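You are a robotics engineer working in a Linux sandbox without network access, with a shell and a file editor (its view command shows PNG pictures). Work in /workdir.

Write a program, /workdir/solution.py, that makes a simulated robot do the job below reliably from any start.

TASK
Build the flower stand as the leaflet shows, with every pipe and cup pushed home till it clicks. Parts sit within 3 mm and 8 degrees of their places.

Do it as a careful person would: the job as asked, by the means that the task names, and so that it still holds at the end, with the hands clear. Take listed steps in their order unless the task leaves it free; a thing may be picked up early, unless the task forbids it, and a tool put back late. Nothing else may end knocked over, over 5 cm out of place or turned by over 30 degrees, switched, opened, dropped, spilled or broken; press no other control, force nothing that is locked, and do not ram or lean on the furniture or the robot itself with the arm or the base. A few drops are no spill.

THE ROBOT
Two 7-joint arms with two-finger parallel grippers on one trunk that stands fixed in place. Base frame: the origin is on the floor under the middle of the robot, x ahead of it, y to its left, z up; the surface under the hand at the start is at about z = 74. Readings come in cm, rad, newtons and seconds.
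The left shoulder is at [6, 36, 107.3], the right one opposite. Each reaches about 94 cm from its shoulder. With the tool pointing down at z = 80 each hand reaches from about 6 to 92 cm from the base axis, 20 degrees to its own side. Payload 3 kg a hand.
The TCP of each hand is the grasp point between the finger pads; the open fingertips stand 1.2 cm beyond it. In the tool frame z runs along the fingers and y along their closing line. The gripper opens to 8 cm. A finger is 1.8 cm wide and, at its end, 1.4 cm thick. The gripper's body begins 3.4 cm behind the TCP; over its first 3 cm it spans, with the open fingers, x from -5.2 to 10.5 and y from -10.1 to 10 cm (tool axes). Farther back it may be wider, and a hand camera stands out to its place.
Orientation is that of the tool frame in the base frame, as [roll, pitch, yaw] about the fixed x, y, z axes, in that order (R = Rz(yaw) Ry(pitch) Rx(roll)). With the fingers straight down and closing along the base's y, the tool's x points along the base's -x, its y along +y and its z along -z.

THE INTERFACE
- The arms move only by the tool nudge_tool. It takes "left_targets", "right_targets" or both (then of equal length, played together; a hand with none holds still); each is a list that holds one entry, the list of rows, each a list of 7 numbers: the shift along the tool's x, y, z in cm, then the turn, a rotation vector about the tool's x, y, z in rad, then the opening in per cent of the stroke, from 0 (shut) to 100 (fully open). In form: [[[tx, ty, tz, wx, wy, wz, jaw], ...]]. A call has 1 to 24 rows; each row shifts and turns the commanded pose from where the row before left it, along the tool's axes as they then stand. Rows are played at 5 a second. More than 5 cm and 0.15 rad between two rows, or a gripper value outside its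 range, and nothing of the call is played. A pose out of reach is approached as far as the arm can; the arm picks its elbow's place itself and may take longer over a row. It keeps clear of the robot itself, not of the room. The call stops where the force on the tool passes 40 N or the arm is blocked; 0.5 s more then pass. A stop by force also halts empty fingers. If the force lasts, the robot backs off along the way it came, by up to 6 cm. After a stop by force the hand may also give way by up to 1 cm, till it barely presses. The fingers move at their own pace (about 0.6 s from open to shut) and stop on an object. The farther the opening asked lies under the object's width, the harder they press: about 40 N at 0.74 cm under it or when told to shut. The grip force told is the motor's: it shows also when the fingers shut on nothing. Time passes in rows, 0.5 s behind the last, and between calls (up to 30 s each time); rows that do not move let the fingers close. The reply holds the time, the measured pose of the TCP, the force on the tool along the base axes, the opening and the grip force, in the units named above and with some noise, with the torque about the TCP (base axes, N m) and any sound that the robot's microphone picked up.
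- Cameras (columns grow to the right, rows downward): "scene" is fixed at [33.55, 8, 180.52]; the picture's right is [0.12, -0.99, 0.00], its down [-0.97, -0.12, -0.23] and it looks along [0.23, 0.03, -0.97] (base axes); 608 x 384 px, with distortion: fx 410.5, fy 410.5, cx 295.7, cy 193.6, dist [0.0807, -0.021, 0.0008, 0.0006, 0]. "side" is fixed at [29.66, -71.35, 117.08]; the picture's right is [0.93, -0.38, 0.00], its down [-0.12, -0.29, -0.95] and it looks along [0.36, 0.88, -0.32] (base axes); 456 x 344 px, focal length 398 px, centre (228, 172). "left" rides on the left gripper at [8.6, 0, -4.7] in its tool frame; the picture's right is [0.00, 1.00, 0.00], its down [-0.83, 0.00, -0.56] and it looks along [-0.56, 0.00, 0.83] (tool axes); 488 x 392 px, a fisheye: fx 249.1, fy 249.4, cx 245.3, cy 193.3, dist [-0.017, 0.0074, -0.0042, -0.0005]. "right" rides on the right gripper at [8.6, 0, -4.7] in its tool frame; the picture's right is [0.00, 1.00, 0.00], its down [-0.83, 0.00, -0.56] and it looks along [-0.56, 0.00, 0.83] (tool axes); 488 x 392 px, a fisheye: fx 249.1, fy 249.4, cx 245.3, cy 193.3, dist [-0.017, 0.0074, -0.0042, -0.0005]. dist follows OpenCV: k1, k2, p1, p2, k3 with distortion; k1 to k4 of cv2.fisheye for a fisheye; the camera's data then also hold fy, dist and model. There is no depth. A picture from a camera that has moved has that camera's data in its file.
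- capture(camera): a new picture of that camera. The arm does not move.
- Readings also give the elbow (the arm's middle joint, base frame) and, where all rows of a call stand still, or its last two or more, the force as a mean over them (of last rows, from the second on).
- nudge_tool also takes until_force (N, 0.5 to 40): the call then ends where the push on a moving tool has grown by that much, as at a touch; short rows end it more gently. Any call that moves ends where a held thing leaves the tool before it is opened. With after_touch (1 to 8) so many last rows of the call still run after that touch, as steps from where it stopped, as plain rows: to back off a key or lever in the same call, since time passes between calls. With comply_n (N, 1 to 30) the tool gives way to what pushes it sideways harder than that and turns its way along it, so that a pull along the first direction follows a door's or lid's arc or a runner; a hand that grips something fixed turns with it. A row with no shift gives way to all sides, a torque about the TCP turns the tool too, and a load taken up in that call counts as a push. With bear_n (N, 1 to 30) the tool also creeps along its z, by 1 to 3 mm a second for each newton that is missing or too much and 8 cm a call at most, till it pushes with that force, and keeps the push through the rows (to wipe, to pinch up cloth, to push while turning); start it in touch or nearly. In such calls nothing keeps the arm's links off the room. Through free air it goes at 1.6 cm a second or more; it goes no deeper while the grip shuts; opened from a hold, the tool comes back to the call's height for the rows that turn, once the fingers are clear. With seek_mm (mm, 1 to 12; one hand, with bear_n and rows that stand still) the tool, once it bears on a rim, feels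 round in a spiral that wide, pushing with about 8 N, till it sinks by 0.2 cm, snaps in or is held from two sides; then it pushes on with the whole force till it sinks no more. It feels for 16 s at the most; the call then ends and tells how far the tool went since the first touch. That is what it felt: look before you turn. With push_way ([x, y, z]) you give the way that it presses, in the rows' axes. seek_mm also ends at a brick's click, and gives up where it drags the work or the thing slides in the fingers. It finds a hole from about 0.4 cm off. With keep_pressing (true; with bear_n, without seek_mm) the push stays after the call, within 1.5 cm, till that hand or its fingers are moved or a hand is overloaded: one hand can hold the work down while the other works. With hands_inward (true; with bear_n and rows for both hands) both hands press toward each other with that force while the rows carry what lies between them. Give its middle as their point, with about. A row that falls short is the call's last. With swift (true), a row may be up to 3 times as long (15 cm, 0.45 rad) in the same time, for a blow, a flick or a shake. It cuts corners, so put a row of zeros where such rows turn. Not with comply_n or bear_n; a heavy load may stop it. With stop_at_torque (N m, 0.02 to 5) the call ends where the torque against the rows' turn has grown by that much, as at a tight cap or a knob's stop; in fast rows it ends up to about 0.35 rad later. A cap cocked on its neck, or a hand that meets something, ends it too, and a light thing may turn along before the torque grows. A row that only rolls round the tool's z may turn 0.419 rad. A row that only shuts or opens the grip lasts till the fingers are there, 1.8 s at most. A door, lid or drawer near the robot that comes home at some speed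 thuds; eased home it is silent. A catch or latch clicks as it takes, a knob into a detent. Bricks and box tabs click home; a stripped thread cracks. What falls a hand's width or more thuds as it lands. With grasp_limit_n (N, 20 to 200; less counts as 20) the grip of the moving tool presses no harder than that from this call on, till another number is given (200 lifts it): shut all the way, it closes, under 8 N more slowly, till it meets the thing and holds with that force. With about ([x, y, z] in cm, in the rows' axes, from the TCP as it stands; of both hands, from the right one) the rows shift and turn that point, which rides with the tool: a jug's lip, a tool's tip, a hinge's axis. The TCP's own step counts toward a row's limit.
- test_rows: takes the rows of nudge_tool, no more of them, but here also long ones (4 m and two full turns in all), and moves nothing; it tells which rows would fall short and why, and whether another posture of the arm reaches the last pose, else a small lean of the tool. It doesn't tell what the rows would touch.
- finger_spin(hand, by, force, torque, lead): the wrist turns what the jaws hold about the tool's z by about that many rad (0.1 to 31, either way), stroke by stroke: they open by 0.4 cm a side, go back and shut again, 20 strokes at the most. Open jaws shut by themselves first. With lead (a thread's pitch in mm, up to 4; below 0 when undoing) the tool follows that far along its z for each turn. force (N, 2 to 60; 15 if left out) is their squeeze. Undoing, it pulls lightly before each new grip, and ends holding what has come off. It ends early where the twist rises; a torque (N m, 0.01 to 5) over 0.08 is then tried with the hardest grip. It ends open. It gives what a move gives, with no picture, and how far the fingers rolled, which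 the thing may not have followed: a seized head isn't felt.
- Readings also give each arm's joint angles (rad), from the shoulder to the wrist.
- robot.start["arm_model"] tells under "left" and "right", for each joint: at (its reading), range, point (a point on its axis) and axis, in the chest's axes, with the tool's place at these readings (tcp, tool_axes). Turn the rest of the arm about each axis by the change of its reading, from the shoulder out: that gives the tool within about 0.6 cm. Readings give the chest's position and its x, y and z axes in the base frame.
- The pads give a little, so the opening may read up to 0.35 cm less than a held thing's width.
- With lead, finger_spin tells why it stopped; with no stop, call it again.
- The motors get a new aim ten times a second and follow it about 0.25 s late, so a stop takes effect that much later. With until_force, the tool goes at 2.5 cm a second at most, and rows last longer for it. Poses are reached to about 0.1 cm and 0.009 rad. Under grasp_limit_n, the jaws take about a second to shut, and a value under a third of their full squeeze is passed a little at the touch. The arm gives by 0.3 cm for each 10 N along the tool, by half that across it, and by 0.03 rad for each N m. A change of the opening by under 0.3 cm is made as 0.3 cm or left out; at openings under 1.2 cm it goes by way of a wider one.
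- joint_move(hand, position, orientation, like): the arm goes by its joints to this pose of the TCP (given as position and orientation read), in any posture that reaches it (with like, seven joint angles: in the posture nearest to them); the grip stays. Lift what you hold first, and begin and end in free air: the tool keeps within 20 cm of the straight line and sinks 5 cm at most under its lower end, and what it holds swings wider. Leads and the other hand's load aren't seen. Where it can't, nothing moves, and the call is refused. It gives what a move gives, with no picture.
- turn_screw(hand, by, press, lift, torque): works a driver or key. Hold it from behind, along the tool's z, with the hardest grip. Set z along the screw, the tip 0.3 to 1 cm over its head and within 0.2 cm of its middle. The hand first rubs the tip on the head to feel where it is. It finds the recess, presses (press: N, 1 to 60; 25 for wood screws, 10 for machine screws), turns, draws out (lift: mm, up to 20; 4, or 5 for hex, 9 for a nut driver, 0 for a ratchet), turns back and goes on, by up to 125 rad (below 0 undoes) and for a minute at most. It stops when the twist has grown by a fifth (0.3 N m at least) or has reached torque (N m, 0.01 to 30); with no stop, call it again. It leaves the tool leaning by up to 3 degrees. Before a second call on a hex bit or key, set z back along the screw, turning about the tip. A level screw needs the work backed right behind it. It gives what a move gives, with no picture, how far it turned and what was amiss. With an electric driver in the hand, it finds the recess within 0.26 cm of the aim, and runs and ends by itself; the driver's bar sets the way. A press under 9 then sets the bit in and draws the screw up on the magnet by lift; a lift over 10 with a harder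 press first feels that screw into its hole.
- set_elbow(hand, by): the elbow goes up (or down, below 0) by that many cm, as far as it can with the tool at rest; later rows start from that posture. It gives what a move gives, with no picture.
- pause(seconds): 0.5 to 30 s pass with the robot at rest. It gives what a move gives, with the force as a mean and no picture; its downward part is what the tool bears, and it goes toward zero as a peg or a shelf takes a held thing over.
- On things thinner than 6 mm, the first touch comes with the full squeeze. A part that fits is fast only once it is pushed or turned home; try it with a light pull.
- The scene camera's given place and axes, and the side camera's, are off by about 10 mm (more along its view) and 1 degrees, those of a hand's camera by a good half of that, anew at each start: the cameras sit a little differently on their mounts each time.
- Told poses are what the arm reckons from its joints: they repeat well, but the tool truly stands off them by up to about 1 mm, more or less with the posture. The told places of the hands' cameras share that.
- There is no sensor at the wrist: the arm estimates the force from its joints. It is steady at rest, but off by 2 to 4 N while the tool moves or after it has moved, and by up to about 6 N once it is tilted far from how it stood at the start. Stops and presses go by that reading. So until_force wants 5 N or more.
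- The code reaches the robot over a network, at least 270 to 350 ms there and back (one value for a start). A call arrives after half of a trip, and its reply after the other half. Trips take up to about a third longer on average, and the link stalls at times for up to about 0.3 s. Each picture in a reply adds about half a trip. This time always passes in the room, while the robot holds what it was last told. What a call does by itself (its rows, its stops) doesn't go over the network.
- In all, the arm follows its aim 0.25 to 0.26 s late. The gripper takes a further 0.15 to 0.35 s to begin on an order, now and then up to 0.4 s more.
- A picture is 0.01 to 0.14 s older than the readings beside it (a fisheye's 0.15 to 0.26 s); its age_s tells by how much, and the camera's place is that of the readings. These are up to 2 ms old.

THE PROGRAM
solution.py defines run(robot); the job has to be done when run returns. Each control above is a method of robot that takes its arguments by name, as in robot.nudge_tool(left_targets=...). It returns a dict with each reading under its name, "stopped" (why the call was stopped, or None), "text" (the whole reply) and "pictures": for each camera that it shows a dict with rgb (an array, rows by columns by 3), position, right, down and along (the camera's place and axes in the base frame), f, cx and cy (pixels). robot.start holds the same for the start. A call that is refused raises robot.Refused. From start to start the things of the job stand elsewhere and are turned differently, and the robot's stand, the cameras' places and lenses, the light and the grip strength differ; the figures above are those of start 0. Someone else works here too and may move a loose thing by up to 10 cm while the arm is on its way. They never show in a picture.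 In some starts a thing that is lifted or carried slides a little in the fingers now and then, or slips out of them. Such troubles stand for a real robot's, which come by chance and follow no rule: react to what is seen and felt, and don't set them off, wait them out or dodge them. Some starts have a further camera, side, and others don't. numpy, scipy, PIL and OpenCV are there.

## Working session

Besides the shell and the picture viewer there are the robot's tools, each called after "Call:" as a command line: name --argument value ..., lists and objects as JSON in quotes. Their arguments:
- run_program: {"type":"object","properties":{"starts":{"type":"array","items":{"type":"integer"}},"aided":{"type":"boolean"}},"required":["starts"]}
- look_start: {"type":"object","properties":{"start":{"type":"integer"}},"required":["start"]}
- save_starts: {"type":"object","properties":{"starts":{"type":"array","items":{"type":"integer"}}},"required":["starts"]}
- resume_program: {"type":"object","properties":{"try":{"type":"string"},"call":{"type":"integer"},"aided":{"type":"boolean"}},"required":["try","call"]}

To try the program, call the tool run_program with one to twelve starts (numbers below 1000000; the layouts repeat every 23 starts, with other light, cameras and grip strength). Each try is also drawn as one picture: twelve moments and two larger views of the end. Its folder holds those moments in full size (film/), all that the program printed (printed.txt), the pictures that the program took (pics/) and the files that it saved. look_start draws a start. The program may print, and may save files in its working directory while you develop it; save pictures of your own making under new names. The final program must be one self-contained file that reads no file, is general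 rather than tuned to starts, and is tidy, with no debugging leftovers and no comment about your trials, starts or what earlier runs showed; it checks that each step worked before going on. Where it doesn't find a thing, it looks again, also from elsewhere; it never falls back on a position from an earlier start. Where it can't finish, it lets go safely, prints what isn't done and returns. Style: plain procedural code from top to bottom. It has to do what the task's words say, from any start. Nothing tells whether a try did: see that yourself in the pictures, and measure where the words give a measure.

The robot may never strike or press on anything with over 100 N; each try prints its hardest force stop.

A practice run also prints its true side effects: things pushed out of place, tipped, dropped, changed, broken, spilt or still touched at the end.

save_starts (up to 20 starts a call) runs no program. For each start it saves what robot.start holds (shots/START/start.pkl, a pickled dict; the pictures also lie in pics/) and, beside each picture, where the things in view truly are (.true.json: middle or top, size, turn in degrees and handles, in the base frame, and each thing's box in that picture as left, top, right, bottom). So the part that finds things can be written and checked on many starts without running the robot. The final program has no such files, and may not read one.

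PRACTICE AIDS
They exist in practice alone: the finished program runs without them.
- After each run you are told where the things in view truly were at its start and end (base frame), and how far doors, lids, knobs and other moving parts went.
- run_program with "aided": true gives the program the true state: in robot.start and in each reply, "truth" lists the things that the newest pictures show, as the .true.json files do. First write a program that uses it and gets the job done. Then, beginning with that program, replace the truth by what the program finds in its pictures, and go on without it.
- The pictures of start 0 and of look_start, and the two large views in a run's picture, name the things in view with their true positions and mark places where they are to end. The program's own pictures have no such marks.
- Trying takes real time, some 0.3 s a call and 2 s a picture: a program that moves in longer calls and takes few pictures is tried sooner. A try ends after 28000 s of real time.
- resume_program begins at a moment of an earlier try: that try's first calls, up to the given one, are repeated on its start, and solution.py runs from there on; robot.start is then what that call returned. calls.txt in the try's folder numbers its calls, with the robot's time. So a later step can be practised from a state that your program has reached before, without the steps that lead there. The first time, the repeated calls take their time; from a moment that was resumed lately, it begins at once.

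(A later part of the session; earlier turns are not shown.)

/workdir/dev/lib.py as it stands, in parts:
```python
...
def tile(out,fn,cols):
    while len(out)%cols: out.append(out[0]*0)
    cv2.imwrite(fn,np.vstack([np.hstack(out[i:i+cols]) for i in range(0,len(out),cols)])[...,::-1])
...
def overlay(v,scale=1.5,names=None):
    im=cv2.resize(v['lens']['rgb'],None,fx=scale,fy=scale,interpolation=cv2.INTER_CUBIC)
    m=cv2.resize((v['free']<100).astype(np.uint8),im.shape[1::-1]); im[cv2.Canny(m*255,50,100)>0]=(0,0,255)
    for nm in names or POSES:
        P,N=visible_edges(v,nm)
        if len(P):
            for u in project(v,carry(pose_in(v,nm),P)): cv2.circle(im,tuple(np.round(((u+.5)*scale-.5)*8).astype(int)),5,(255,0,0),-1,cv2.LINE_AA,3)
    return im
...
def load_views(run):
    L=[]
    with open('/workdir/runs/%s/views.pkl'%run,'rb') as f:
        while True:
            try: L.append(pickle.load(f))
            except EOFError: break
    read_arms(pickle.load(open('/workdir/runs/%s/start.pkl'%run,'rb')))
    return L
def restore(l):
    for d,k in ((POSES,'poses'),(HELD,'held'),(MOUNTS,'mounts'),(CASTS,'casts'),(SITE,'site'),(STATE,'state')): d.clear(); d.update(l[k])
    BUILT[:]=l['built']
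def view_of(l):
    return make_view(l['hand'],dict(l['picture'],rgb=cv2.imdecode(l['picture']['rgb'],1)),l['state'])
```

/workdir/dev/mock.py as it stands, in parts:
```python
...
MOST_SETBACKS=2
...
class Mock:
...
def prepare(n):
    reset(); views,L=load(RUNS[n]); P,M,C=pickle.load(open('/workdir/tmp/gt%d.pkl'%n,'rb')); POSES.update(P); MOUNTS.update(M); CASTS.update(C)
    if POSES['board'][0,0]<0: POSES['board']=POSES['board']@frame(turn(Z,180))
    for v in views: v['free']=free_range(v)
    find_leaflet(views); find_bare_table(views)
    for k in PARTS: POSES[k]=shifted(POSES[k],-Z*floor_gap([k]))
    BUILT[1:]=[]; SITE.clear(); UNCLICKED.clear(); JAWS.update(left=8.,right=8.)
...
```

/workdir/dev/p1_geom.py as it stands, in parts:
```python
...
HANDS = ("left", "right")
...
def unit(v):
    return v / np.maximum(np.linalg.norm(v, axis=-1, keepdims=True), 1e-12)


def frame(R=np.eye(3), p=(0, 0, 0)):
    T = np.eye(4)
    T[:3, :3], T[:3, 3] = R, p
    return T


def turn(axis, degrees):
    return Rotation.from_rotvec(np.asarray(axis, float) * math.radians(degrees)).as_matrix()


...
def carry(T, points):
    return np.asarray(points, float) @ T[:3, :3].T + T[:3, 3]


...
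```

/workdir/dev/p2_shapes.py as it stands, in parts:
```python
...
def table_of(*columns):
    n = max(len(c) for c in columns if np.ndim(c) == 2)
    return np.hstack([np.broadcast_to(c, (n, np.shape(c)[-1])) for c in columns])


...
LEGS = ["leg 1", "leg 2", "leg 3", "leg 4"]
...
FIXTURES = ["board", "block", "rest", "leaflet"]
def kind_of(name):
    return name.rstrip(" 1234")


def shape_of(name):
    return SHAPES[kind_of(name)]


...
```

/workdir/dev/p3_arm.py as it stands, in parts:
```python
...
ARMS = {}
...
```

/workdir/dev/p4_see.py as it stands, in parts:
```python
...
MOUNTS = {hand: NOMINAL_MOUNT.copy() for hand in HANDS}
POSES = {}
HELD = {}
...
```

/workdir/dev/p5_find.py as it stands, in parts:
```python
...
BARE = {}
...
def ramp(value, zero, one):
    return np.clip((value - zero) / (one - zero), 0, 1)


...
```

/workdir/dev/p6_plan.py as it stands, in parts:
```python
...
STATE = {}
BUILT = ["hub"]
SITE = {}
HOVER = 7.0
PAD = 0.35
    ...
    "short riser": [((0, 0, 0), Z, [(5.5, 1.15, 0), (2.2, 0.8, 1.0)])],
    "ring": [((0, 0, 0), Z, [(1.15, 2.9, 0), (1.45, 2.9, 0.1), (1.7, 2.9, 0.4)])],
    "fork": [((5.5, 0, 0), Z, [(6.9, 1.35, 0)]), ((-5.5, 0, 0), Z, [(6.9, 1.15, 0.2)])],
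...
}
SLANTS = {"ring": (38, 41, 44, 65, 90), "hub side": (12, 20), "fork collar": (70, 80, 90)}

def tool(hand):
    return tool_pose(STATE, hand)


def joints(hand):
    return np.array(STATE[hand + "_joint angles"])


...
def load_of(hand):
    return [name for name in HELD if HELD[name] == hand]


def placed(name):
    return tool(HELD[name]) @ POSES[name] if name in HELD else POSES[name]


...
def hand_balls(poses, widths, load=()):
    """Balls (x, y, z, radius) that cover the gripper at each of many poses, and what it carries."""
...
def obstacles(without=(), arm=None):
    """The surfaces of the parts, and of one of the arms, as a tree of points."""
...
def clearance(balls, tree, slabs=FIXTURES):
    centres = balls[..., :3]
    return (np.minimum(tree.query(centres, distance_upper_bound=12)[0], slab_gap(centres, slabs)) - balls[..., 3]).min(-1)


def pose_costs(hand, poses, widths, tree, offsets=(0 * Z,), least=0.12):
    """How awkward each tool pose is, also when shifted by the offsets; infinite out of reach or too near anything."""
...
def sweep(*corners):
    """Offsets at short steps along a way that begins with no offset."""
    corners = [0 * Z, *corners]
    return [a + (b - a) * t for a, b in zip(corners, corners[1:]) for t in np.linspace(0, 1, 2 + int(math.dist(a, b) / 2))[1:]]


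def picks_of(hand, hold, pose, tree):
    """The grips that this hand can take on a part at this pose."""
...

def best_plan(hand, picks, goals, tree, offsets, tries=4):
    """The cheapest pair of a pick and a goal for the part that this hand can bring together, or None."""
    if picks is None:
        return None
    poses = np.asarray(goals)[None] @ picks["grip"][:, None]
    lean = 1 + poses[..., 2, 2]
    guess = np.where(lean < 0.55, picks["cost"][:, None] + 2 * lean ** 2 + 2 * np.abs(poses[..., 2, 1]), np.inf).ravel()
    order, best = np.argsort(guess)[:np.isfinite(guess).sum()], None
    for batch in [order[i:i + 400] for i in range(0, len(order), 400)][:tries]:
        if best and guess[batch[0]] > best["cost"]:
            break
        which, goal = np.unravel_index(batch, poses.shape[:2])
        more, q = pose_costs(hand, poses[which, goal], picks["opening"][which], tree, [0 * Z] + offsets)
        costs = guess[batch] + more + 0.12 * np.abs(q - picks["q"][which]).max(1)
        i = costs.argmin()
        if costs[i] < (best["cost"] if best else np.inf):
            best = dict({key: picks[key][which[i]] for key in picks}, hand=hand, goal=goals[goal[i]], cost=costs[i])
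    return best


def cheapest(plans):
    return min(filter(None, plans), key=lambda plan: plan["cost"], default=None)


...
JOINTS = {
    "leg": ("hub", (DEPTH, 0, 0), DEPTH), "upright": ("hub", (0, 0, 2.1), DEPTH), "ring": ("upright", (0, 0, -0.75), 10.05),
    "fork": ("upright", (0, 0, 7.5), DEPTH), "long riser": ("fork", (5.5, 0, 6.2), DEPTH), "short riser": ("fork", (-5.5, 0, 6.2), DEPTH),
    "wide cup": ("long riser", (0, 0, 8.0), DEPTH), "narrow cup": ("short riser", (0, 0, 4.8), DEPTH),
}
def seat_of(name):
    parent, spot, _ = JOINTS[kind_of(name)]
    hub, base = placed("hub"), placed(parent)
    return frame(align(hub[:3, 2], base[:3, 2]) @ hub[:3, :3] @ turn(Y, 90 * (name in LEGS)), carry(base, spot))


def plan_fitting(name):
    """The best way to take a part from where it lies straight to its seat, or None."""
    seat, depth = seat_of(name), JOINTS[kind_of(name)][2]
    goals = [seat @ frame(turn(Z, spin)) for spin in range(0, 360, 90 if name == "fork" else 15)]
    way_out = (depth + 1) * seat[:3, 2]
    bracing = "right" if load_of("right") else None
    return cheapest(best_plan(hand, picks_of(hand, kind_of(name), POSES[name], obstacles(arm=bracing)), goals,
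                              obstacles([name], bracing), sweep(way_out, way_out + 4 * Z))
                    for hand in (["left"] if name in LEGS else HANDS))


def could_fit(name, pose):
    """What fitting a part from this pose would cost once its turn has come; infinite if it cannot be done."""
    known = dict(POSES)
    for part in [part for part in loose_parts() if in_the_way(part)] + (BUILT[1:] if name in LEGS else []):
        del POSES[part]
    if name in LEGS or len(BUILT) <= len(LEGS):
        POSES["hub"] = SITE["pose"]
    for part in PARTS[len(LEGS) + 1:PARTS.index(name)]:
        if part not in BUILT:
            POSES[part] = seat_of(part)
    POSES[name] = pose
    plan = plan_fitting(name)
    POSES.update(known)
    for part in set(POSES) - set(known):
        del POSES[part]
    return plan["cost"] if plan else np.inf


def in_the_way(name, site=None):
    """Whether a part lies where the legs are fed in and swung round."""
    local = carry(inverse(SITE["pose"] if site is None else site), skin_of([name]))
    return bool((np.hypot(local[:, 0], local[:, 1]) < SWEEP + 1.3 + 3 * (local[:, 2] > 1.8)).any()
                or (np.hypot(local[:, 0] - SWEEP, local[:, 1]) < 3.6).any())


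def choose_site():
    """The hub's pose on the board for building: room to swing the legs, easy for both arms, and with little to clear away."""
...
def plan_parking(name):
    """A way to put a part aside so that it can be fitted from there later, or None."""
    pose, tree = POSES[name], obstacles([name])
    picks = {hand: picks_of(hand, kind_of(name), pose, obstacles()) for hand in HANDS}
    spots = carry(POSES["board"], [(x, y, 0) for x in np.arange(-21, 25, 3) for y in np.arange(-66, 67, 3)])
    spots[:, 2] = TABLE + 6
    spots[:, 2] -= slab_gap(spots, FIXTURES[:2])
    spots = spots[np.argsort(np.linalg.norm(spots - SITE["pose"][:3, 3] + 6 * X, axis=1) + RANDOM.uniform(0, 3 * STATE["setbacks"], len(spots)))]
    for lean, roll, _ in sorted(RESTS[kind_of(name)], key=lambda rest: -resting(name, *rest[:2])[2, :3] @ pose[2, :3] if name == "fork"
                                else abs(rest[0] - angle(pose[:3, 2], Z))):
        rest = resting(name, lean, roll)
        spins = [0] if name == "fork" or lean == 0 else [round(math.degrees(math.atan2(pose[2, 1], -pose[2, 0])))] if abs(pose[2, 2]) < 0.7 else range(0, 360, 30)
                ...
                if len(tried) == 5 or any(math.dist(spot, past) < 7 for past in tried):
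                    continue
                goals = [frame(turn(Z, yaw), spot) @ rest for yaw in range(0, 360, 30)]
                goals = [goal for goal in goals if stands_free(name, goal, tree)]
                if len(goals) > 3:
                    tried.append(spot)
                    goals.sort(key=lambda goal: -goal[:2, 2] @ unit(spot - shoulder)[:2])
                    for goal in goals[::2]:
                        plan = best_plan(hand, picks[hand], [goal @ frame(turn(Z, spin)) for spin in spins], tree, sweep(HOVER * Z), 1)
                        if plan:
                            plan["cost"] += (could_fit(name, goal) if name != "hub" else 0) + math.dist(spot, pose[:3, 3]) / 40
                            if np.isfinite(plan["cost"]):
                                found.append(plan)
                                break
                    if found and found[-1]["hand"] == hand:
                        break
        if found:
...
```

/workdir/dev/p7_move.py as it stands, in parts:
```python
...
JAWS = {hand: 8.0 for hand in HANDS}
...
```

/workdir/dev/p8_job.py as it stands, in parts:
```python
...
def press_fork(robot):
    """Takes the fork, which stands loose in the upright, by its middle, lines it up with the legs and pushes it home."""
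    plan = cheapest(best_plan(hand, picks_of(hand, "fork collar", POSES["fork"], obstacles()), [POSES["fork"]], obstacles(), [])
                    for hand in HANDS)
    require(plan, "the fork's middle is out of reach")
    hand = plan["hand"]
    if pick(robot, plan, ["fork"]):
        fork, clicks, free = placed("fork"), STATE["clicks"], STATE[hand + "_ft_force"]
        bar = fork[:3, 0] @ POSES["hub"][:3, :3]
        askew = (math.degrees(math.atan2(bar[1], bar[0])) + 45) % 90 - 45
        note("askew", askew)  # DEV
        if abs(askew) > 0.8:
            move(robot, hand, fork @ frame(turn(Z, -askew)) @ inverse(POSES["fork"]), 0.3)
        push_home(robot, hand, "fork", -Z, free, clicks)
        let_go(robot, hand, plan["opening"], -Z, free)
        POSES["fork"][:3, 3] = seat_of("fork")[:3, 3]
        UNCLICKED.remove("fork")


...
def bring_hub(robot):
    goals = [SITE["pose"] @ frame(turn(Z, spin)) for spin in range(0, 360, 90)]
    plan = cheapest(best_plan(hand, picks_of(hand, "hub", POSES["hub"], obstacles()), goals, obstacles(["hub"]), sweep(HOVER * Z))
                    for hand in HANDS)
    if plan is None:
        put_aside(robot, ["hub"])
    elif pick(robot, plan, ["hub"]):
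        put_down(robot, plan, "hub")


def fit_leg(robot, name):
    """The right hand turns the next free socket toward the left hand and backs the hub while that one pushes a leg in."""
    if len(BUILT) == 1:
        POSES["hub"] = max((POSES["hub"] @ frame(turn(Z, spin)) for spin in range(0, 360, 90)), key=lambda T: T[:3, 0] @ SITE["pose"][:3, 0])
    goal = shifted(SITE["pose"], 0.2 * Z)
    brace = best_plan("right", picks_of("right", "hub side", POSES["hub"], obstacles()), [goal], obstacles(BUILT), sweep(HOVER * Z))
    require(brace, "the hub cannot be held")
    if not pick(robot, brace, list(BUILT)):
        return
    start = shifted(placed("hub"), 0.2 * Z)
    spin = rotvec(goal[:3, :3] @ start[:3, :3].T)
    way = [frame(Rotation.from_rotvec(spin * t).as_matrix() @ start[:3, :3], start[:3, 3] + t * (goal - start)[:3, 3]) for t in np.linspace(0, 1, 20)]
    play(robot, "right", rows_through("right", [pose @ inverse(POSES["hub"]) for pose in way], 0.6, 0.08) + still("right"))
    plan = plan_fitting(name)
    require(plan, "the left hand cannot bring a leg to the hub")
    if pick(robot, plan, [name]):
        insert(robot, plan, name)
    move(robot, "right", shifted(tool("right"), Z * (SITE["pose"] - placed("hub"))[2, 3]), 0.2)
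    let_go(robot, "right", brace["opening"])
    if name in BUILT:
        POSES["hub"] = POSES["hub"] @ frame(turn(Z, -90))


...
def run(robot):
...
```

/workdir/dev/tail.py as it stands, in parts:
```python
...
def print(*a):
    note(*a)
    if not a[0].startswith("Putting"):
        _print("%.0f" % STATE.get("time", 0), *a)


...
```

View /workdir/tmp/a.png

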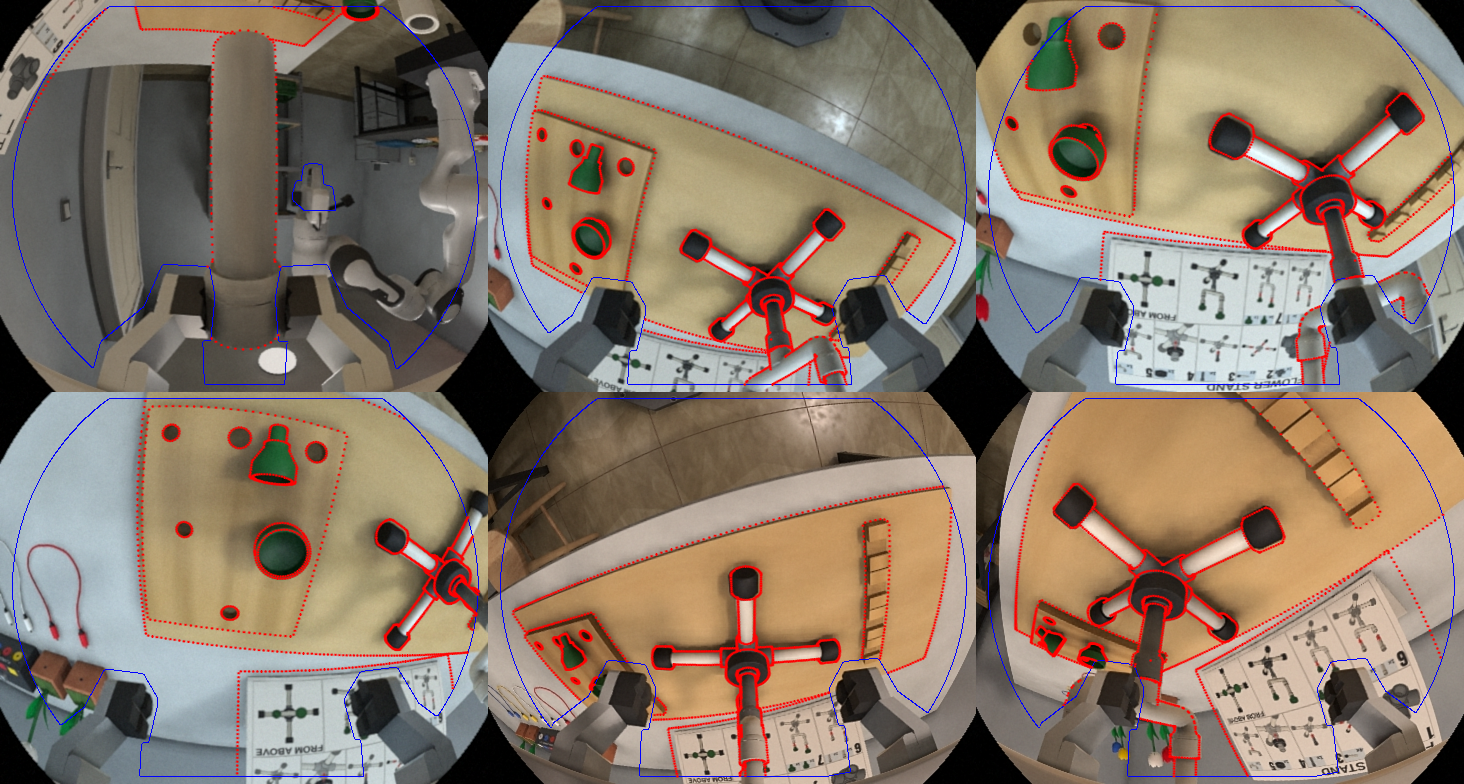

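```bash
cd /workdir/dev; cat > ../tmp/b.py <<'EOF'
import sys; sys.argv=['x']; __name__='m'
exec(open('/workdir/dev/mock.py').read())
for n in range(23):
    prepare(n); m=Mock(n); STATE.update(m.start,clicks=0,setbacks=0); choose_site()
    ring=POSES['ring']; t=time.time()
    ps={h:picks_of(h,'ring',ring,obstacles()) for h in HANDS}
    def tilts(p): return '-' if p is None else str(sorted(set(np.round(np.degrees(np.arccos(-(ring@p['grip'])[:,2,2]))/3).astype(int)*3)))[1:-1].replace('np.int64','')
    print(n,'board',POSES['board'][:2,3].round(0),'site',SITE['pose'][:2,3].round(0),'ring',ring[:3,3].round(1),'way',in_the_way('ring'),'| L',tilts(ps['left']),'| R',tilts(ps['right']),'| fit %.1f'%could_fit('ring',ring),'leaflet',POSES['leaflet'][:3,3].round(0) if 'leaflet' in POSES else None,flush=True)
EOF
python3 ../tmp/b.py
```

```text
0 board [66. 10.] site [66. 10.] ring [79.4 11.5 75.1] way True | L (3), (21), (24), (42), (45), (48), (51) | R (42), (45), (48), (51) | fit 3.2 leaflet [94. 15. 89.]
1 board [66.  5.] site [70.  5.] ring [72.1 13.7 74.9] way True | L (3), (24), (27), (45), (48), (51), (54) | R (24), (45), (48), (51) | fit 3.3 leaflet [96. 10. 89.]
2 board [76.  5.] site [72. 10.] ring [92.6 36.6 75. ] way False | L (21), (42), (45), (48), (51) | R - | fit 2.6 leaflet [107.   6.  89.]
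3 board [71. 10.] site [71. 10.] ring [77.8 18.1 74.9] way True | L (3), (24), (27), (45), (48), (51), (54) | R - | fit inf leaflet [101.  15.  89.]
4 board [61.  5.] site [61.  5.] ring [72.2 11.9 75.1] way True | L (3), (21), (24), (27), (30), (42), (45), (48), (51), (54), (57) | R (21), (24), (42), (45), (48), (51) | fit 4.2 leaflet [93.  3. 88.]
5 board [61. -5.] site [63. -3.] ring [84.8 21.7 74.2] way False | L (24), (27), (45), (48), (51), (54) | R - | fit 2.1 leaflet [91. -4. 89.]
6 board [66.  0.] site [70.  5.] ring [79.5 25.  75. ] way False | L (3), (24), (45), (48), (51) | R - | fit inf leaflet [94.  7. 88.]
7 board [61. -0.] site [63.  2.] ring [72.   8.6 74.9] way True | L (0), (24), (27), (45), (48), (51), (54) | R (0), (24), (45), (48), (51) | fit 3.7 leaflet [91.  7. 89.]
8 board [66.  5.] site [68.  6.] ring [76.3 16.7 74.9] way True | L (3), (21), (24), (27), (30), (42), (45), (48), (51), (54) | R (42), (45), (48) | fit inf leaflet [98. 12. 88.]
9 board [56.  5.] site [54.  9.] ring [60.4 15.4 75. ] way True | L (3), (24), (27), (45), (48), (51), (54) | R (3), (24), (27), (45), (48), (51), (54) | fit inf leaflet [86. 10. 89.]
10 board [61. 10.] site [63. 13.] ring [74.1  9.7 74.9] way True | L (3), (21), (24), (27), (42), (45), (48), (51) | R (21), (24), (27), (42), (45), (48), (51), (54) | fit 2.1 leaflet [92. 12. 89.]
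11 board [76.  5.] site [72.  8.] ring [94.  30.4 74.8] way False | L (33), (36) | R - | fit 4.1 leaflet [104.   3.  89.]
12 board [56.  5.] site [60.  6.] ring [66.7 -4.  74.9] way True | L (3), (21), (24), (27), (45), (48), (51) | R (3), (21), (24), (27), (42), (45), (48), (51) | fit inf leaflet [84.  3. 88.]
13 board [ 66. -10.] site [62. -9.] ring [78.4 -0.6 74.9] way False | L (24), (27), (45), (48), (51) | R (24), (45), (48), (51) | fit 1.9 leaflet [94. -7. 89.]
14 board [61. -5.] site [65. -1.] ring [73.3  7.4 74.9] way True | L (3), (24), (27), (45), (48), (51), (54) | R (24), (45), (48), (51) | fit 2.3 leaflet [90.  5. 89.]
15 board [ 71. -10.] site [67. -5.] ring [82.  -3.9 74.9] way True | L (21), (24), (42), (45), (48), (51) | R (21), (24), (42), (45), (48), (51) | fit 2.3 leaflet [100. -10.  88.]
16 board [66. -0.] site [70.  2.] ring [75.1 -1.6 74.9] way True | L (0), (24), (27), (45), (48), (51), (54) | R (0), (24), (45), (48), (51) | fit inf leaflet [97. -2. 88.]
17 board [71. -0.] site [71.  1.] ring [83.1  1.  75. ] way True | L (24), (45), (48), (51) | R (24), (45), (48), (51) | fit 2.7 leaflet [100. -11.  88.]
18 board [76. 10.] site [72. 11.] ring [86.8  7.1 75. ] way True | L (21), (42), (45), (48), (51) | R - | fit inf leaflet [107.  13.  88.]
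19 board [71.  5.] site [71.  6.] ring [78.8 -0.3 74.9] way True | L (24), (45), (48), (51) | R (24), (45), (48), (51) | fit 1.9 leaflet [102.  10.  89.]
20 board [ 61. -10.] site [63. -9.] ring [79.2 21.4 74.8] way False | L (9), (12), (15), (18), (21), (27), (30), (33), (36), (39), (42), (45) | R - | fit 1.5 leaflet [ 91. -14.  88.]
21 board [71. 10.] site [67. 15.] ring [85.4 42.9 75. ] way False | L (21), (24), (27), (42), (45), (48), (51), (54) | R - | fit 1.5 leaflet [101.   3.  88.]
22 board [61. -5.] site [57. -0.] ring [72.2  5.2 75. ] way True | L (3), (24), (27), (45), (48), (51) | R (3), (24), (27), (45), (48), (51) | fit 2.0 leaflet [90. -5. 89.]
```

```bash
cd /workdir/dev; cat > ../tmp/b.py <<'EOF'
exec(open('/workdir/dev/lib.py').read())
POSES['hub']=frame(p=(0,0,75.7)); POSES['upright']=frame(p=(0,0,77.8))
tree=obstacles()
print('tilt: pick clearance for heights 1.15 1.45 1.7 | seat clearance (height 1.45) for lift 0,.3,.6,.8 x drop 0, .7, 1.4')
for tilt in range(34,58,2):
    s=math.radians(90-tilt); out=X; axis=Z
    z, x = -math.sin(s) * axis - math.cos(s) * out, math.sin(s) * out - math.cos(s) * axis
    for flip in (-1,):
        R=np.column_stack([flip*x,flip*np.cross(z,x),z])
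        a=[(lambda b:(b[:,2]-b[:,3]).min())(hand_balls(frame(R,h*Z-PAD*z)[None],7.2)[0]) for h in (1.15,1.45,1.7)]
        b=[[min(clearance(hand_balls(frame(R,(77.05+1.45+d+up)*Z+l*out-PAD*z)[None],7.2),tree)[0] for up in np.arange(0,10,.5)) for l in (0,.3,.6,.8)] for d in (0,.7,1.4)]
        print(tilt,R[2,0].round(1),np.round(a,2),'|',*np.round(b,2))
EOF
python3 ../tmp/b.py; grep -h "ring" ../runs/011_start[02]/notes.txt | grep -v neighbour | cut -c1-140
```

```text
tilt: pick clearance for heights 1.15 1.45 1.7 | seat clearance (height 1.45) for lift 0,.3,.6,.8 x drop 0, .7, 1.4
34 0.6 [0.01 0.31 0.56] | [-0.47 -0.17  0.13  0.33] [-0.42 -0.15  0.14  0.34] [-0.47 -0.17  0.13  0.33]
36 0.6 [0.01 0.31 0.56] | [-0.32 -0.02  0.28  0.39] [-0.31 -0.01  0.28  0.48] [-0.32 -0.02  0.28  0.48]
38 0.6 [0.   0.3  0.55] | [-0.18  0.12  0.36  0.35] [-0.17  0.12  0.42  0.62] [-0.17  0.13  0.43  0.63]
40 0.6 [-0.    0.3   0.55] | [-0.03  0.27  0.35  0.4 ] [-0.03  0.27  0.57  0.77] [-0.01  0.28  0.58  0.78]
42 0.7 [-0.    0.3   0.55] | [0.12 0.32 0.42 0.52] [0.11 0.41 0.71 0.91] [0.12 0.42 0.72 0.91]
44 0.7 [-0.    0.3   0.55] | [0.26 0.4  0.56 0.63] [0.25 0.55 0.85 1.05] [0.25 0.55 0.85 1.05]
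46 0.7 [-0.    0.3   0.55] | [0.37 0.51 0.57 0.62] [0.39 0.69 0.99 1.19] [0.39 0.69 0.99 1.19]
48 0.7 [-0.    0.3   0.55] | [0.5  0.5  0.57 0.61] [0.53 0.83 1.13 1.23] [0.52 0.82 1.12 1.32]
50 0.8 [-0.    0.3   0.55] | [0.5  0.5  0.56 0.61] [0.65 0.95 1.15 1.23] [0.65 0.95 1.25 1.45]
52 0.8 [0.   0.3  0.55] | [0.5  0.5  0.56 0.6 ] [0.78 1.08 1.15 1.22] [0.79 1.09 1.39 1.59]
54 0.8 [-0.11  0.19  0.44] | [0.5  0.5  0.56 0.61] [0.9  1.1  1.14 1.21] [0.91 1.21 1.51 1.7 ]
56 0.8 [-0.35 -0.05  0.2 ] | [0.51 0.5  0.56 0.6 ] [1.03 1.11 1.14 1.2 ] [1.02 1.32 1.62 1.82]
  49 v13 found ring 0.83 [79.41 11.65 76.02] 1.81
 223 v25 Putting the ring aside.
 223 v25 pick ring right 5.36 [78.88 11.38 76.88] 43.9 [ 74.88 -10.52  78.45] 46.0
 262 v26 confirm ring 0.86
 266 v27 confirm ring 0.79
 266 v27 pick correction ring [-0.07 -0.02 -0.06]
 276 v28 hold ring 0.88 [ 0.02 -0.03 -0.02] [-0.12  0.   -0.12]
 605 v59 pick ring left 2.14 [ 74.75 -11.15  78.36] 45.55 [65.93  9.5  79.82] 46.29
 612 v60 confirm ring 0.75
 617 v61 confirm ring 0.78
 617 v61 pick correction ring [-0.02  0.06  0.05]
 624 v62 hold ring 0.84 [-0.09 -0.06 -0.05] [ 1.31 -0.57  1.37]
 624 v62 seat ring 0.68 [66.11 10.06 78.02] [0.03 0.02 0.14]
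 627 v63 hold ring 0.84 [-0.01 -0.01  0.  ] [-0.26 -0.8  -0.3 ]
 627 v63 seat ring 0.67 [66.1  10.02 78.09] [-0.01 -0.03  0.07]
 629 v63 aim ring [-0.06 -0.03 10.52] 0.41
 642 v63 probe ring [ 0.06 -0.28  0.23] [-2.6  0.7 -4. ] [-2.3  1.1 -4.3]
  50 v13 found ring 0.87 [92.62 36.66 75.98] 2.92
 515 v53 pick ring left 2.57 [92.17 36.51 76.78] 44.26 [75.47  7.72 79.91] 46.12
 526 v54 confirm ring 0.86
 530 v55 confirm ring 0.8
 530 v55 pick correction ring [-0.04 -0.04  0.01]
 538 v56 hold ring 0.88 [-0.05 -0.05 -0.15] [-0.59 -1.37 -0.65]
 538 v56 seat ring 0.62 [75.92  8.03 78.04] [-0.08  0.17  0.07]
 542 v57 hold ring 0.88 [-0.   -0.01 -0.01] [ 0.09 -0.42  0.11]
 542 v57 seat ring 0.66 [75.9   8.06 78.05] [-0.02  0.03  0.01]
 544 v57 aim ring [ 0.02  0.   10.53] 0.07
 557 v57 probe ring [-0.16 -0.03  0.19] [-2.2 -2.4 -2.2] [-0.1 -3.2 -4. ]
```

```bash
cd /workdir/dev
python3 - <<'EOF'
import re
p='/workdir/dev/p6_plan.py'; s=open(p).read()
a=s.index('def best_plan'); b=s.index('def cheapest')
s=s[:a]+'''def best_plan(hand, name, picks, goals, tree, offsets, tries=6):
    """The cheapest pair of a pick and a goal for the part that this hand can bring together and leave again, or None."""
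    if picks is None:
        return None
    goals, own = np.asarray(goals), cKDTree(shape_of(name)["skin"])
    which, goal = np.indices((len(picks["grip"]), len(goals))).reshape(2, -1)
    poses = goals[goal] @ picks["grip"][which]
    lean = 1 + poses[:, 2, 2]
    guess = np.where(lean < 0.55, picks["cost"][which] + 2 * lean ** 2 + 2 * np.abs(poses[:, 2, 1]), np.inf)
    order = np.argsort(guess)[:np.isfinite(guess).sum()]
    marks = np.round(table_of(poses[order, :3].reshape(-1, 12), picks["opening"][which[order], None]), 2) @ np.sqrt(np.arange(2, 15) * math.pi)
    order, best = order[np.sort(np.unique(marks, return_index=True)[1])], None
    for batch in [order[i:i + 300] for i in range(0, len(order), 300)][:tries]:
        if best and guess[batch[0]] > best["cost"]:
            break
        batch = batch[clearance(hand_balls(poses[batch], picks["width"][which[batch]]), tree) > 0.2]
        for rise in (1, 2.5, 4.5, HOVER):
            balls = hand_balls(picks["grip"][which[batch]], picks["opening"][which[batch]])
            gaps = own.query(balls[..., :3] + rise * goals[goal[batch], None, 2, :3], distance_upper_bound=7)[0] - balls[..., 3]
            batch = batch[gaps.min(1) > 0.12]
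        more, q = pose_costs(hand, poses[batch], picks["opening"][which[batch]], tree, [0 * Z] + offsets)
        costs = guess[batch] + more + 0.12 * np.abs(q - picks["q"][which[batch]]).max(1)
        if len(batch) and costs.min() < (best["cost"] if best else np.inf):
            i = batch[costs.argmin()]
            best = dict({key: picks[key][which[i]] for key in picks}, hand=hand, goal=goals[goal[i]], cost=costs.min())
    return best


'''+s[b:]
a=s.index('def plan_fitting'); b=s.index('def could_fit')
s=s[:a]+'''def plan_fitting(name):
    """The best way to take a part from where it lies straight to its seat, with that seat in the camera's view, or None."""
    seat, depth, plans = seat_of(name), JOINTS[kind_of(name)][2], []
    goals = [seat @ frame(turn(Z, spin)) for spin in range(0, 360, 90 if name == "fork" else 15)]
    way_out = (depth + 1) * seat[:3, 2]
    bracing = "right" if load_of("right") else None
    for hand in ["left"] if name in LEGS else HANDS:
        picks = picks_of(hand, kind_of(name), POSES[name], obstacles(arm=bracing))
        if picks:
            mouth = unit(np.linalg.solve(picks["grip"] @ MOUNTS[hand], np.array([[0, 0, -1, 1.0]]).T)[:, :3, 0])
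            picks["cost"] = picks["cost"] + np.where(mouth[:, 2] > 0.77, 2 * ramp(mouth[:, 2], 0.88, 0.77), np.inf)
        plans.append(best_plan(hand, name, picks, goals, obstacles([name], bracing), sweep(way_out, way_out + 4 * Z)))
    return cheapest(plans)


'''+s[b:]
s=s.replace('''    "ring": [((0, 0, 0), Z, [(1.15, 2.9, 0), (1.45, 2.9, 0.1), (1.7, 2.9, 0.4)])],''','''    "ring": [((0, 0, 0), Z, [(1.45, 2.9, 0), (1.7, 2.9, 0.3)])],
    "ring aside": [((0, 0, 0), Z, [(1.2, 2.9, 0), (1.5, 2.9, 0.2)])],''')
s=s.replace('''SLANTS = {"ring": (38, 41, 44, 65, 90), "hub side": (12, 20), "fork collar": (70, 80, 90)}''','''SLANTS = {"ring": (39, 43, 47, 51), "ring aside": (45, 60, 75, 90), "hub side": (12, 20), "fork collar": (70, 80, 90)}''')
s=s.replace('''picks = {hand: picks_of(hand, kind_of(name), pose, obstacles()) for hand in HANDS}''','''picks = {hand: picks_of(hand, "ring aside" if name == "ring" else kind_of(name), pose, obstacles()) for hand in HANDS}''')
s=s.replace('''best_plan(hand, picks[hand], [goal @ frame(turn(Z, spin)) for spin in spins], tree, sweep(HOVER * Z), 1)''','''best_plan(hand, name, picks[hand], [goal @ frame(turn(Z, spin)) for spin in spins], tree, sweep(HOVER * Z), 2)''')
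open(p,'w').write(s)
p='/workdir/dev/p8_job.py'; s=open(p).read()
s=s.replace('best_plan(hand, picks_of(hand, "fork collar"','best_plan(hand, "fork", picks_of(hand, "fork collar"').replace('[POSES["fork"]], obstacles(), [])','[POSES["fork"]], obstacles(["fork"]), [])').replace('best_plan(hand, picks_of(hand, "hub"','best_plan(hand, "hub", picks_of(hand, "hub"').replace('best_plan("right", picks_of','best_plan("right", "hub", picks_of')
open(p,'w').write(s)
EOF
(timeout 550 python3 mock.py 3 4 9 15 1 > ../tmp/m1.txt 2>&1 &) ; timeout 550 python3 mock.py 5 12 16 18 17 > ../tmp/m2.txt 2>&1; sleep 20; cat ../tmp/m1.txt ../tmp/m2.txt | sed 's/\[   !! out of reach\]/!/g' | cut -c1-400
```

```text
3 cpu 35 robot 609 calls 203 site [ 0. -0.] 90 | na.2.2 > ri.3.4 > hu.0.3 > hu:1.0 le.0.7 up.0.7 ri.1.6 fo:1.8 fo.0.5 lo:0.8 sh:3.4 wi.0.4 na.0.5
4 cpu 52 robot 663 calls 222 site [-0.  0.] 90 | wi:1.1 > na.1.8 > fo.3.7 > ri:3.7 > hu.0.3 > hu:1.0 le.1.0 up:3.1 ri:1.6 fo.1.3 fo.0.5 lo:1.0 sh:2.2 wi:0.3 na:0.6
9 cpu 33 robot 520 calls 179 site [-2.  4.] 60 | ri:3.0 > hu.0.3 > hu:1.0 le.1.7 up:1.0 ri.1.6 fo:0.3 fo:0.5 lo:2.5 na:3.0 > [Setback: the short riser cannot be taken.] [Setback: the short riser cannot be taken.] [Setback: the short riser cannot be taken.] [Not done: short riser, wide cup, narrow cup.]
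15 cpu 35 robot 647 calls 212 site [-4.  5.] 60 | na:1.2 > up.2.9 > ri:3.8 > hu.0.3 > hu:1.0 le.0.8 up.0.8 ri:1.6 fo:0.3 fo.0.5 lo:1.0 sh.2.2 wi:1.2 na:0.5
5 cpu 26 robot 432 calls 148 site [2. 2.] 90 | up.2.5 > fo:2.9 > sh:2.6 > hu:0.3 > hu:1.0 le.1.1 up.0.9 ri.2.0 [Setback: the left arm has no clear way.] ! ! ! ! ! ! ! ! ! ! ! ! ! ! ! ! ! ! ! ! ! ! ! ! ! ! ! ! ! [Setback: the ring cannot be taken.] ! ! ! [Setback: the ring cannot be taken.] [Not done: ring, fork, long riser, short riser, wide cup, narrow cup.]
12 cpu 42 robot 630 calls 213 site [4. 1.] 90 | na:2.1 > up.2.9 > ri:3.1 > hu:0.4 > hu:1.0 le.1.7 up:1.2 ! ! ! ! ! ! ! ! ! ! ri:1.6 fo:0.3 fo:0.5 lo:0.9 sh:1.5 wi.0.4 na.0.5
16 cpu 32 robot 465 calls 165 site [4. 2.] 90 | ri:3.0 > hu:0.3 > hu:1.0 le.0.8 up:0.9 ri:1.6 fo:0.3 fo.0.5 lo.2.3 [Setback: the short riser cannot be taken.] [Setback: the short riser cannot be taken.] [Setback: the short riser cannot be taken.] ! ! ! ! ! ! [Not done: short riser, wide cup, narrow cup.]
18 cpu 30 robot 599 calls 199 site [-4.  1.] 90 | na:1.8 > ri.5.2 > hu:0.3 > hu:1.2 le.0.7 up:2.3 ri.1.6 fo:5.0 fo.0.5 lo:1.9 sh:0.9 wi:0.4 na:1.7
17 cpu 40 robot 670 calls 219 site [-0.  1.] 90 | na:1.7 > sh.3.1 > ri.4.4 > hu.0.3 > hu:1.0 le.0.8 up:1.4 ri.1.6 fo:5.3 > fo:1.9 fo.0.5 lo:3.8 sh.1.2 wi:0.5 na:0.5
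```

```bash
cd /workdir/dev; cat >> mock.py <<'EOF'
def draw(fn,extra=()):
    im=np.full((560,900,3),255,np.uint8); c=POSES['board'][:3,3]
    def px(P): return np.int32(np.stack([450-(P[:,1]-c[1])*6.5,300-(P[:,0]-c[0])*6.5],1))
    if BARE:
        g=np.argwhere(BARE['room']>2)*.5+BARE['low']
        for u in px(g): cv2.circle(im,tuple(u),2,(235,235,235),-1)
    for k in POSES:
        P=carry(placed(k),shape_of(k)['skin']); col=(0,120,200) if k in FIXTURES else (200,0,0) if k in BUILT else (0,0,0) if k not in HELD else (0,0,255)
        for u in px(P): cv2.circle(im,tuple(u),1,col,-1)
        if k not in BUILT and k not in LEGS: cv2.putText(im,k,tuple(px(P.mean(0)[None])[0]+[15,0]),0,.4,(0,120,0),1)
    cv2.imwrite(fn,im); return im
EOF
cat > ../tmp/b.py <<'EOF'
import sys; sys.argv=['x']; __name__='m'
exec(open('/workdir/dev/mock.py').read())
VERB=False; MOST_SETBACKS=0; out=[]
class Stop(Exception): pass
def free_hands(robot): raise Stop()
for n in (9,16,5):
    prepare(n); SUM=[]; m=Mock(n)
    try: run(m)
    except Stop: pass
    out.append(draw('/workdir/tmp/a.png')[...,::-1])
    pickle.dump((POSES,HELD,BUILT,SITE,STATE,MOUNTS,BARE,JAWS,ARMS),open('/workdir/tmp/st%d.pkl'%n,'wb'))
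    k='short riser'; print(n,POSES[k][:3,3],POSES[k][:3,2],[ (lambda p: p and len(p['cost']))(picks_of(h,k,POSES[k],obstacles())) for h in HANDS], tool('left')[:3,3],joints('left'))
tile(out,'/workdir/tmp/a.png',2)
EOF
python3 ../tmp/b.py | grep -v Putting
```

```text
Setback: the short riser cannot be taken.
9 [ 54.77 -10.47  75.63] [-1.   -0.01  0.08] [None, None] [ 42.  56. 104.] [-0.28 -0.38 -0.22  2.55 -0.1   0.97 -0.08]
Setback: the short riser cannot be taken.
16 [ 59.29 -14.08  75.65] [ 0.96 -0.25  0.09] [None, None] [ 70.51   8.28 108.3 ] [-0.2   0.79  0.57  1.17  0.61  1.57 -1.9 ]
Setback: the left arm has no clear way.
5 [ 63.82 -26.11  77.31] [1.   0.   0.09] [6, 116] [84.68 22.2  83.13] [-0.01  0.99  0.14  1.3   1.03  0.7   1.4 ]
```

View /workdir/tmp/a.png

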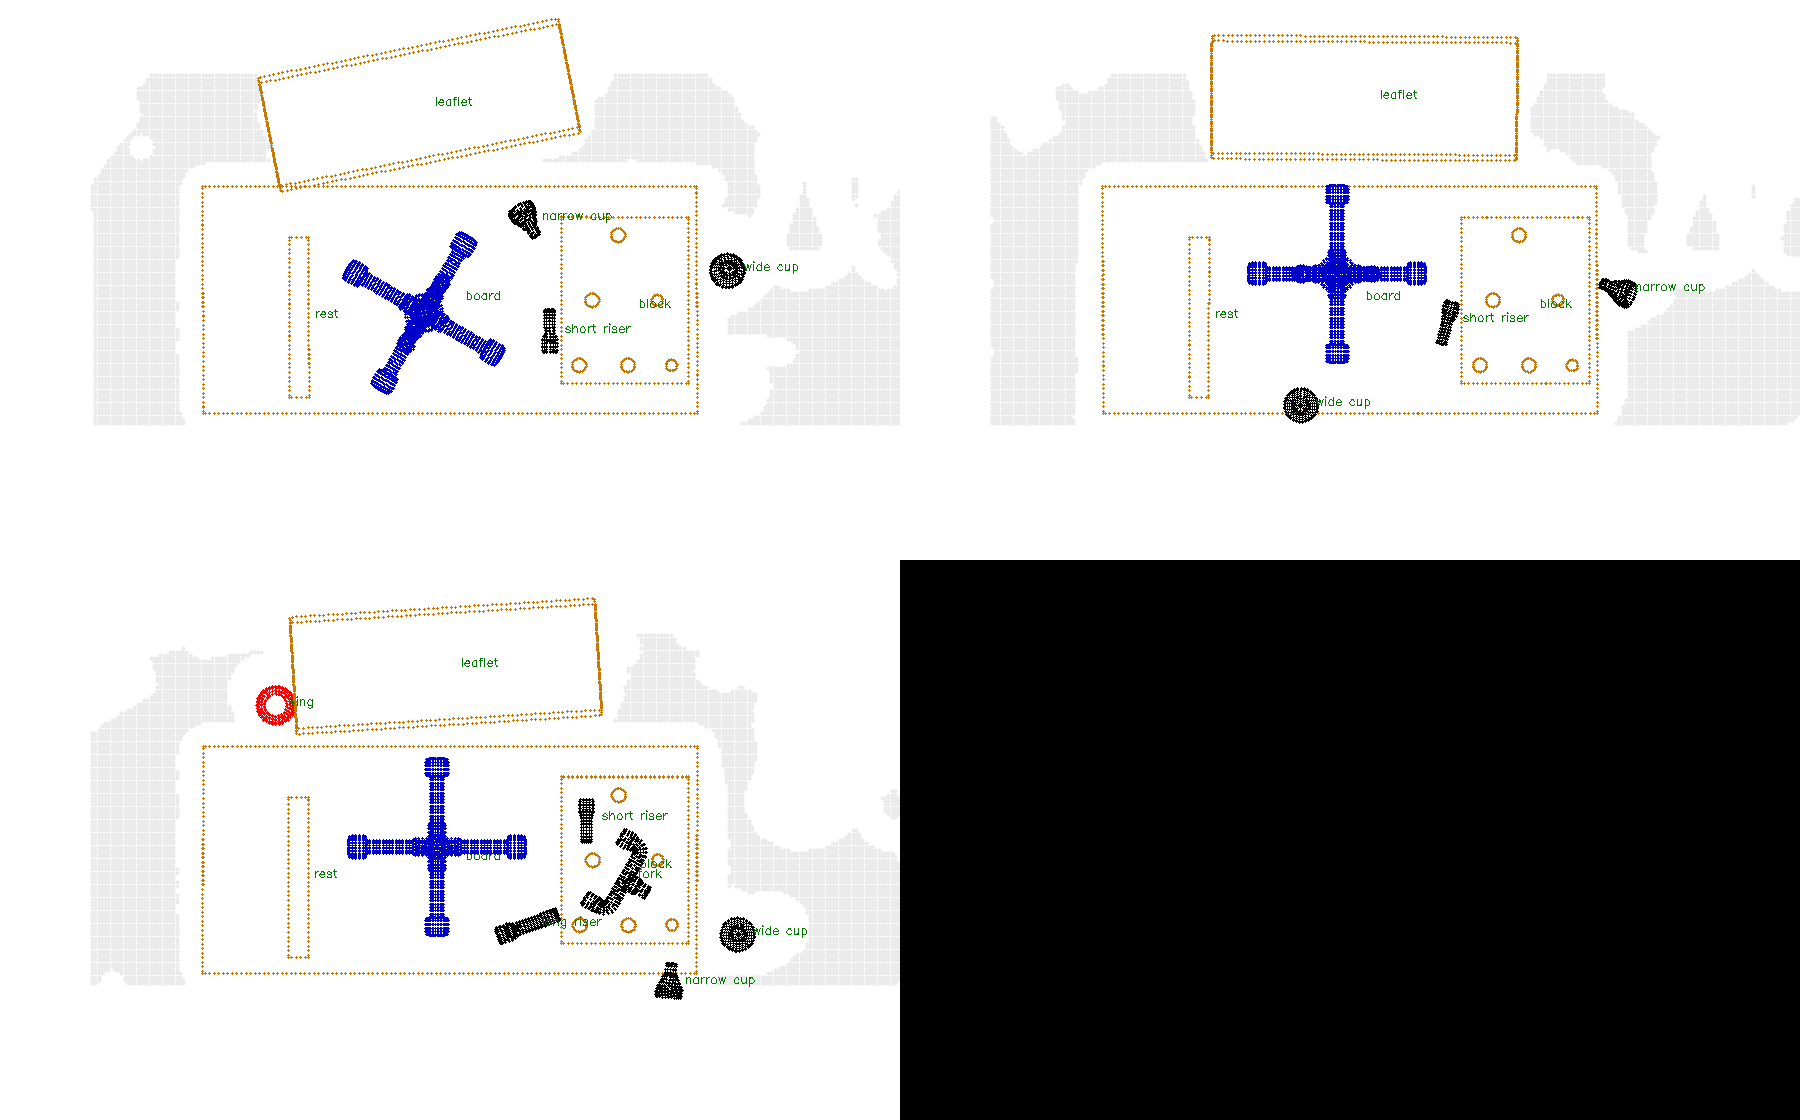

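```bash
cd /workdir; grep -h "TEXT" runs/011_start*/notes.txt | grep -v "heard: snap" | cut -c1-330 | head; grep -h neighbour runs/011_start*/notes.txt | awk '{n=NF; if ($n>=60) print $(n-1)}' | sort -n | head -20 | tr '\n' ' '; echo; grep -h "confirm" runs/011_start*/notes.txt | awk '{print $NF,$4}' | sort -n | head -12 | tr '\n' ';'; echo; grep -h " seat " runs/011_start*/notes.txt | sed 's/.*seat //; s/\[.*//' | awk '{print $NF,$1}' | sort -n | head -8 | tr '\n' ';'; echo;  grep -h "pick correction" runs/011_start*/notes.txt | sed 's/.*correction //' | tr -d '[]' | awk '{n=NF; d=sqrt($n^2+$(n-1)^2+$(n-2)^2); print d,$0}' | sort -rn | head -6; grep -h "joint_move" runs/*/printed.txt | head -3 | cut -c1-300
```

```text
0.64 0.67 0.69 0.69 0.7 0.72 0.73 0.75 0.75 0.75 0.76 0.77 0.78 0.79 0.79 0.8 0.82 0.83 0.83 0.84 
0.35 upright;0.4 upright;0.54 fork;0.62 fork;0.63 upright;0.64 fork;0.64 upright;0.66 wide;0.67 fork;0.68 fork;0.68 fork;0.68 hub;
0.0 long;0.45 ring;0.45 ring;0.6 narrow;0.61 leg;0.62 fork;0.62 leg;0.62 leg;
0.316544 long riser -0.25  0.04  0.19
0.314006 upright  0.16  0.21 -0.17
0.224944 hub  0.12  0.01 -0.19
0.199499 narrow cup 0.09 0.11 0.14
0.181934 fork  0.09  0.09 -0.13
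0.143178 hub  0.14  0.   -0.03
    S.r=robot.joint_move(hand=h,position=list(map(float,B[:3,3])),orientation=list(map(float,Rot.from_matrix(B[:3,:3]).as_euler('xyz'))),**kw)
    S.r=robot.joint_move(hand=h,position=list(map(float,B[:3,3])),orientation=list(map(float,Rot.from_matrix(B[:3,:3]).as_euler('xyz'))),**kw)
```

```bash
cd /workdir; grep -E "confirm upright 0.[34]" -A3 -B1 runs/011_start*/notes.txt | grep -v neigh| cut -c1-170
cat > tmp/a.py <<'EOF'
exec(open('/workdir/dev/lib.py').read())
import re
out=[]
for run in ('011_start0','011_start2'):
    L=load_views(run)
    for l in open('/workdir/runs/%s/notes.txt'%run):
        m=re.search(r'v(\d+) confirm upright 0.[34]',l)
        if m:
            n=int(m.group(1)); restore(L[n+1] if not L[n+1]['held'] else L[n]); v=view_of(L[n]); out+= [overlay(v,1.0,['upright']),v['lens']['rgb']]; print(v['grain'])
tile(out,'/workdir/tmp/a.png',2)
EOF
python3 tmp/a.py
```

```text
runs/011_start2/notes.txt- 479 v49 pick upright left 1.97 [70.26 49.92 75.82] 27.0 [75.9   8.55 83.77] 59.34
runs/011_start2/notes.txt: 484 v50 confirm upright 0.4
runs/011_start2/notes.txt: 488 v51 confirm upright 0.35
runs/011_start2/notes.txt- 488 v51 pick correction upright [ 0.16  0.21 -0.17]
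runs/011_start2/notes.txt- 498 v52 hold upright 0.95 [0.35 0.13 0.04] [-0.67 -0.89  1.01]
runs/011_start2/notes.txt- 498 v52 seat upright 0.81 [75.99  7.87 78.72] [-0.05 -0.15 -0.07]
2.0
2.084966
```

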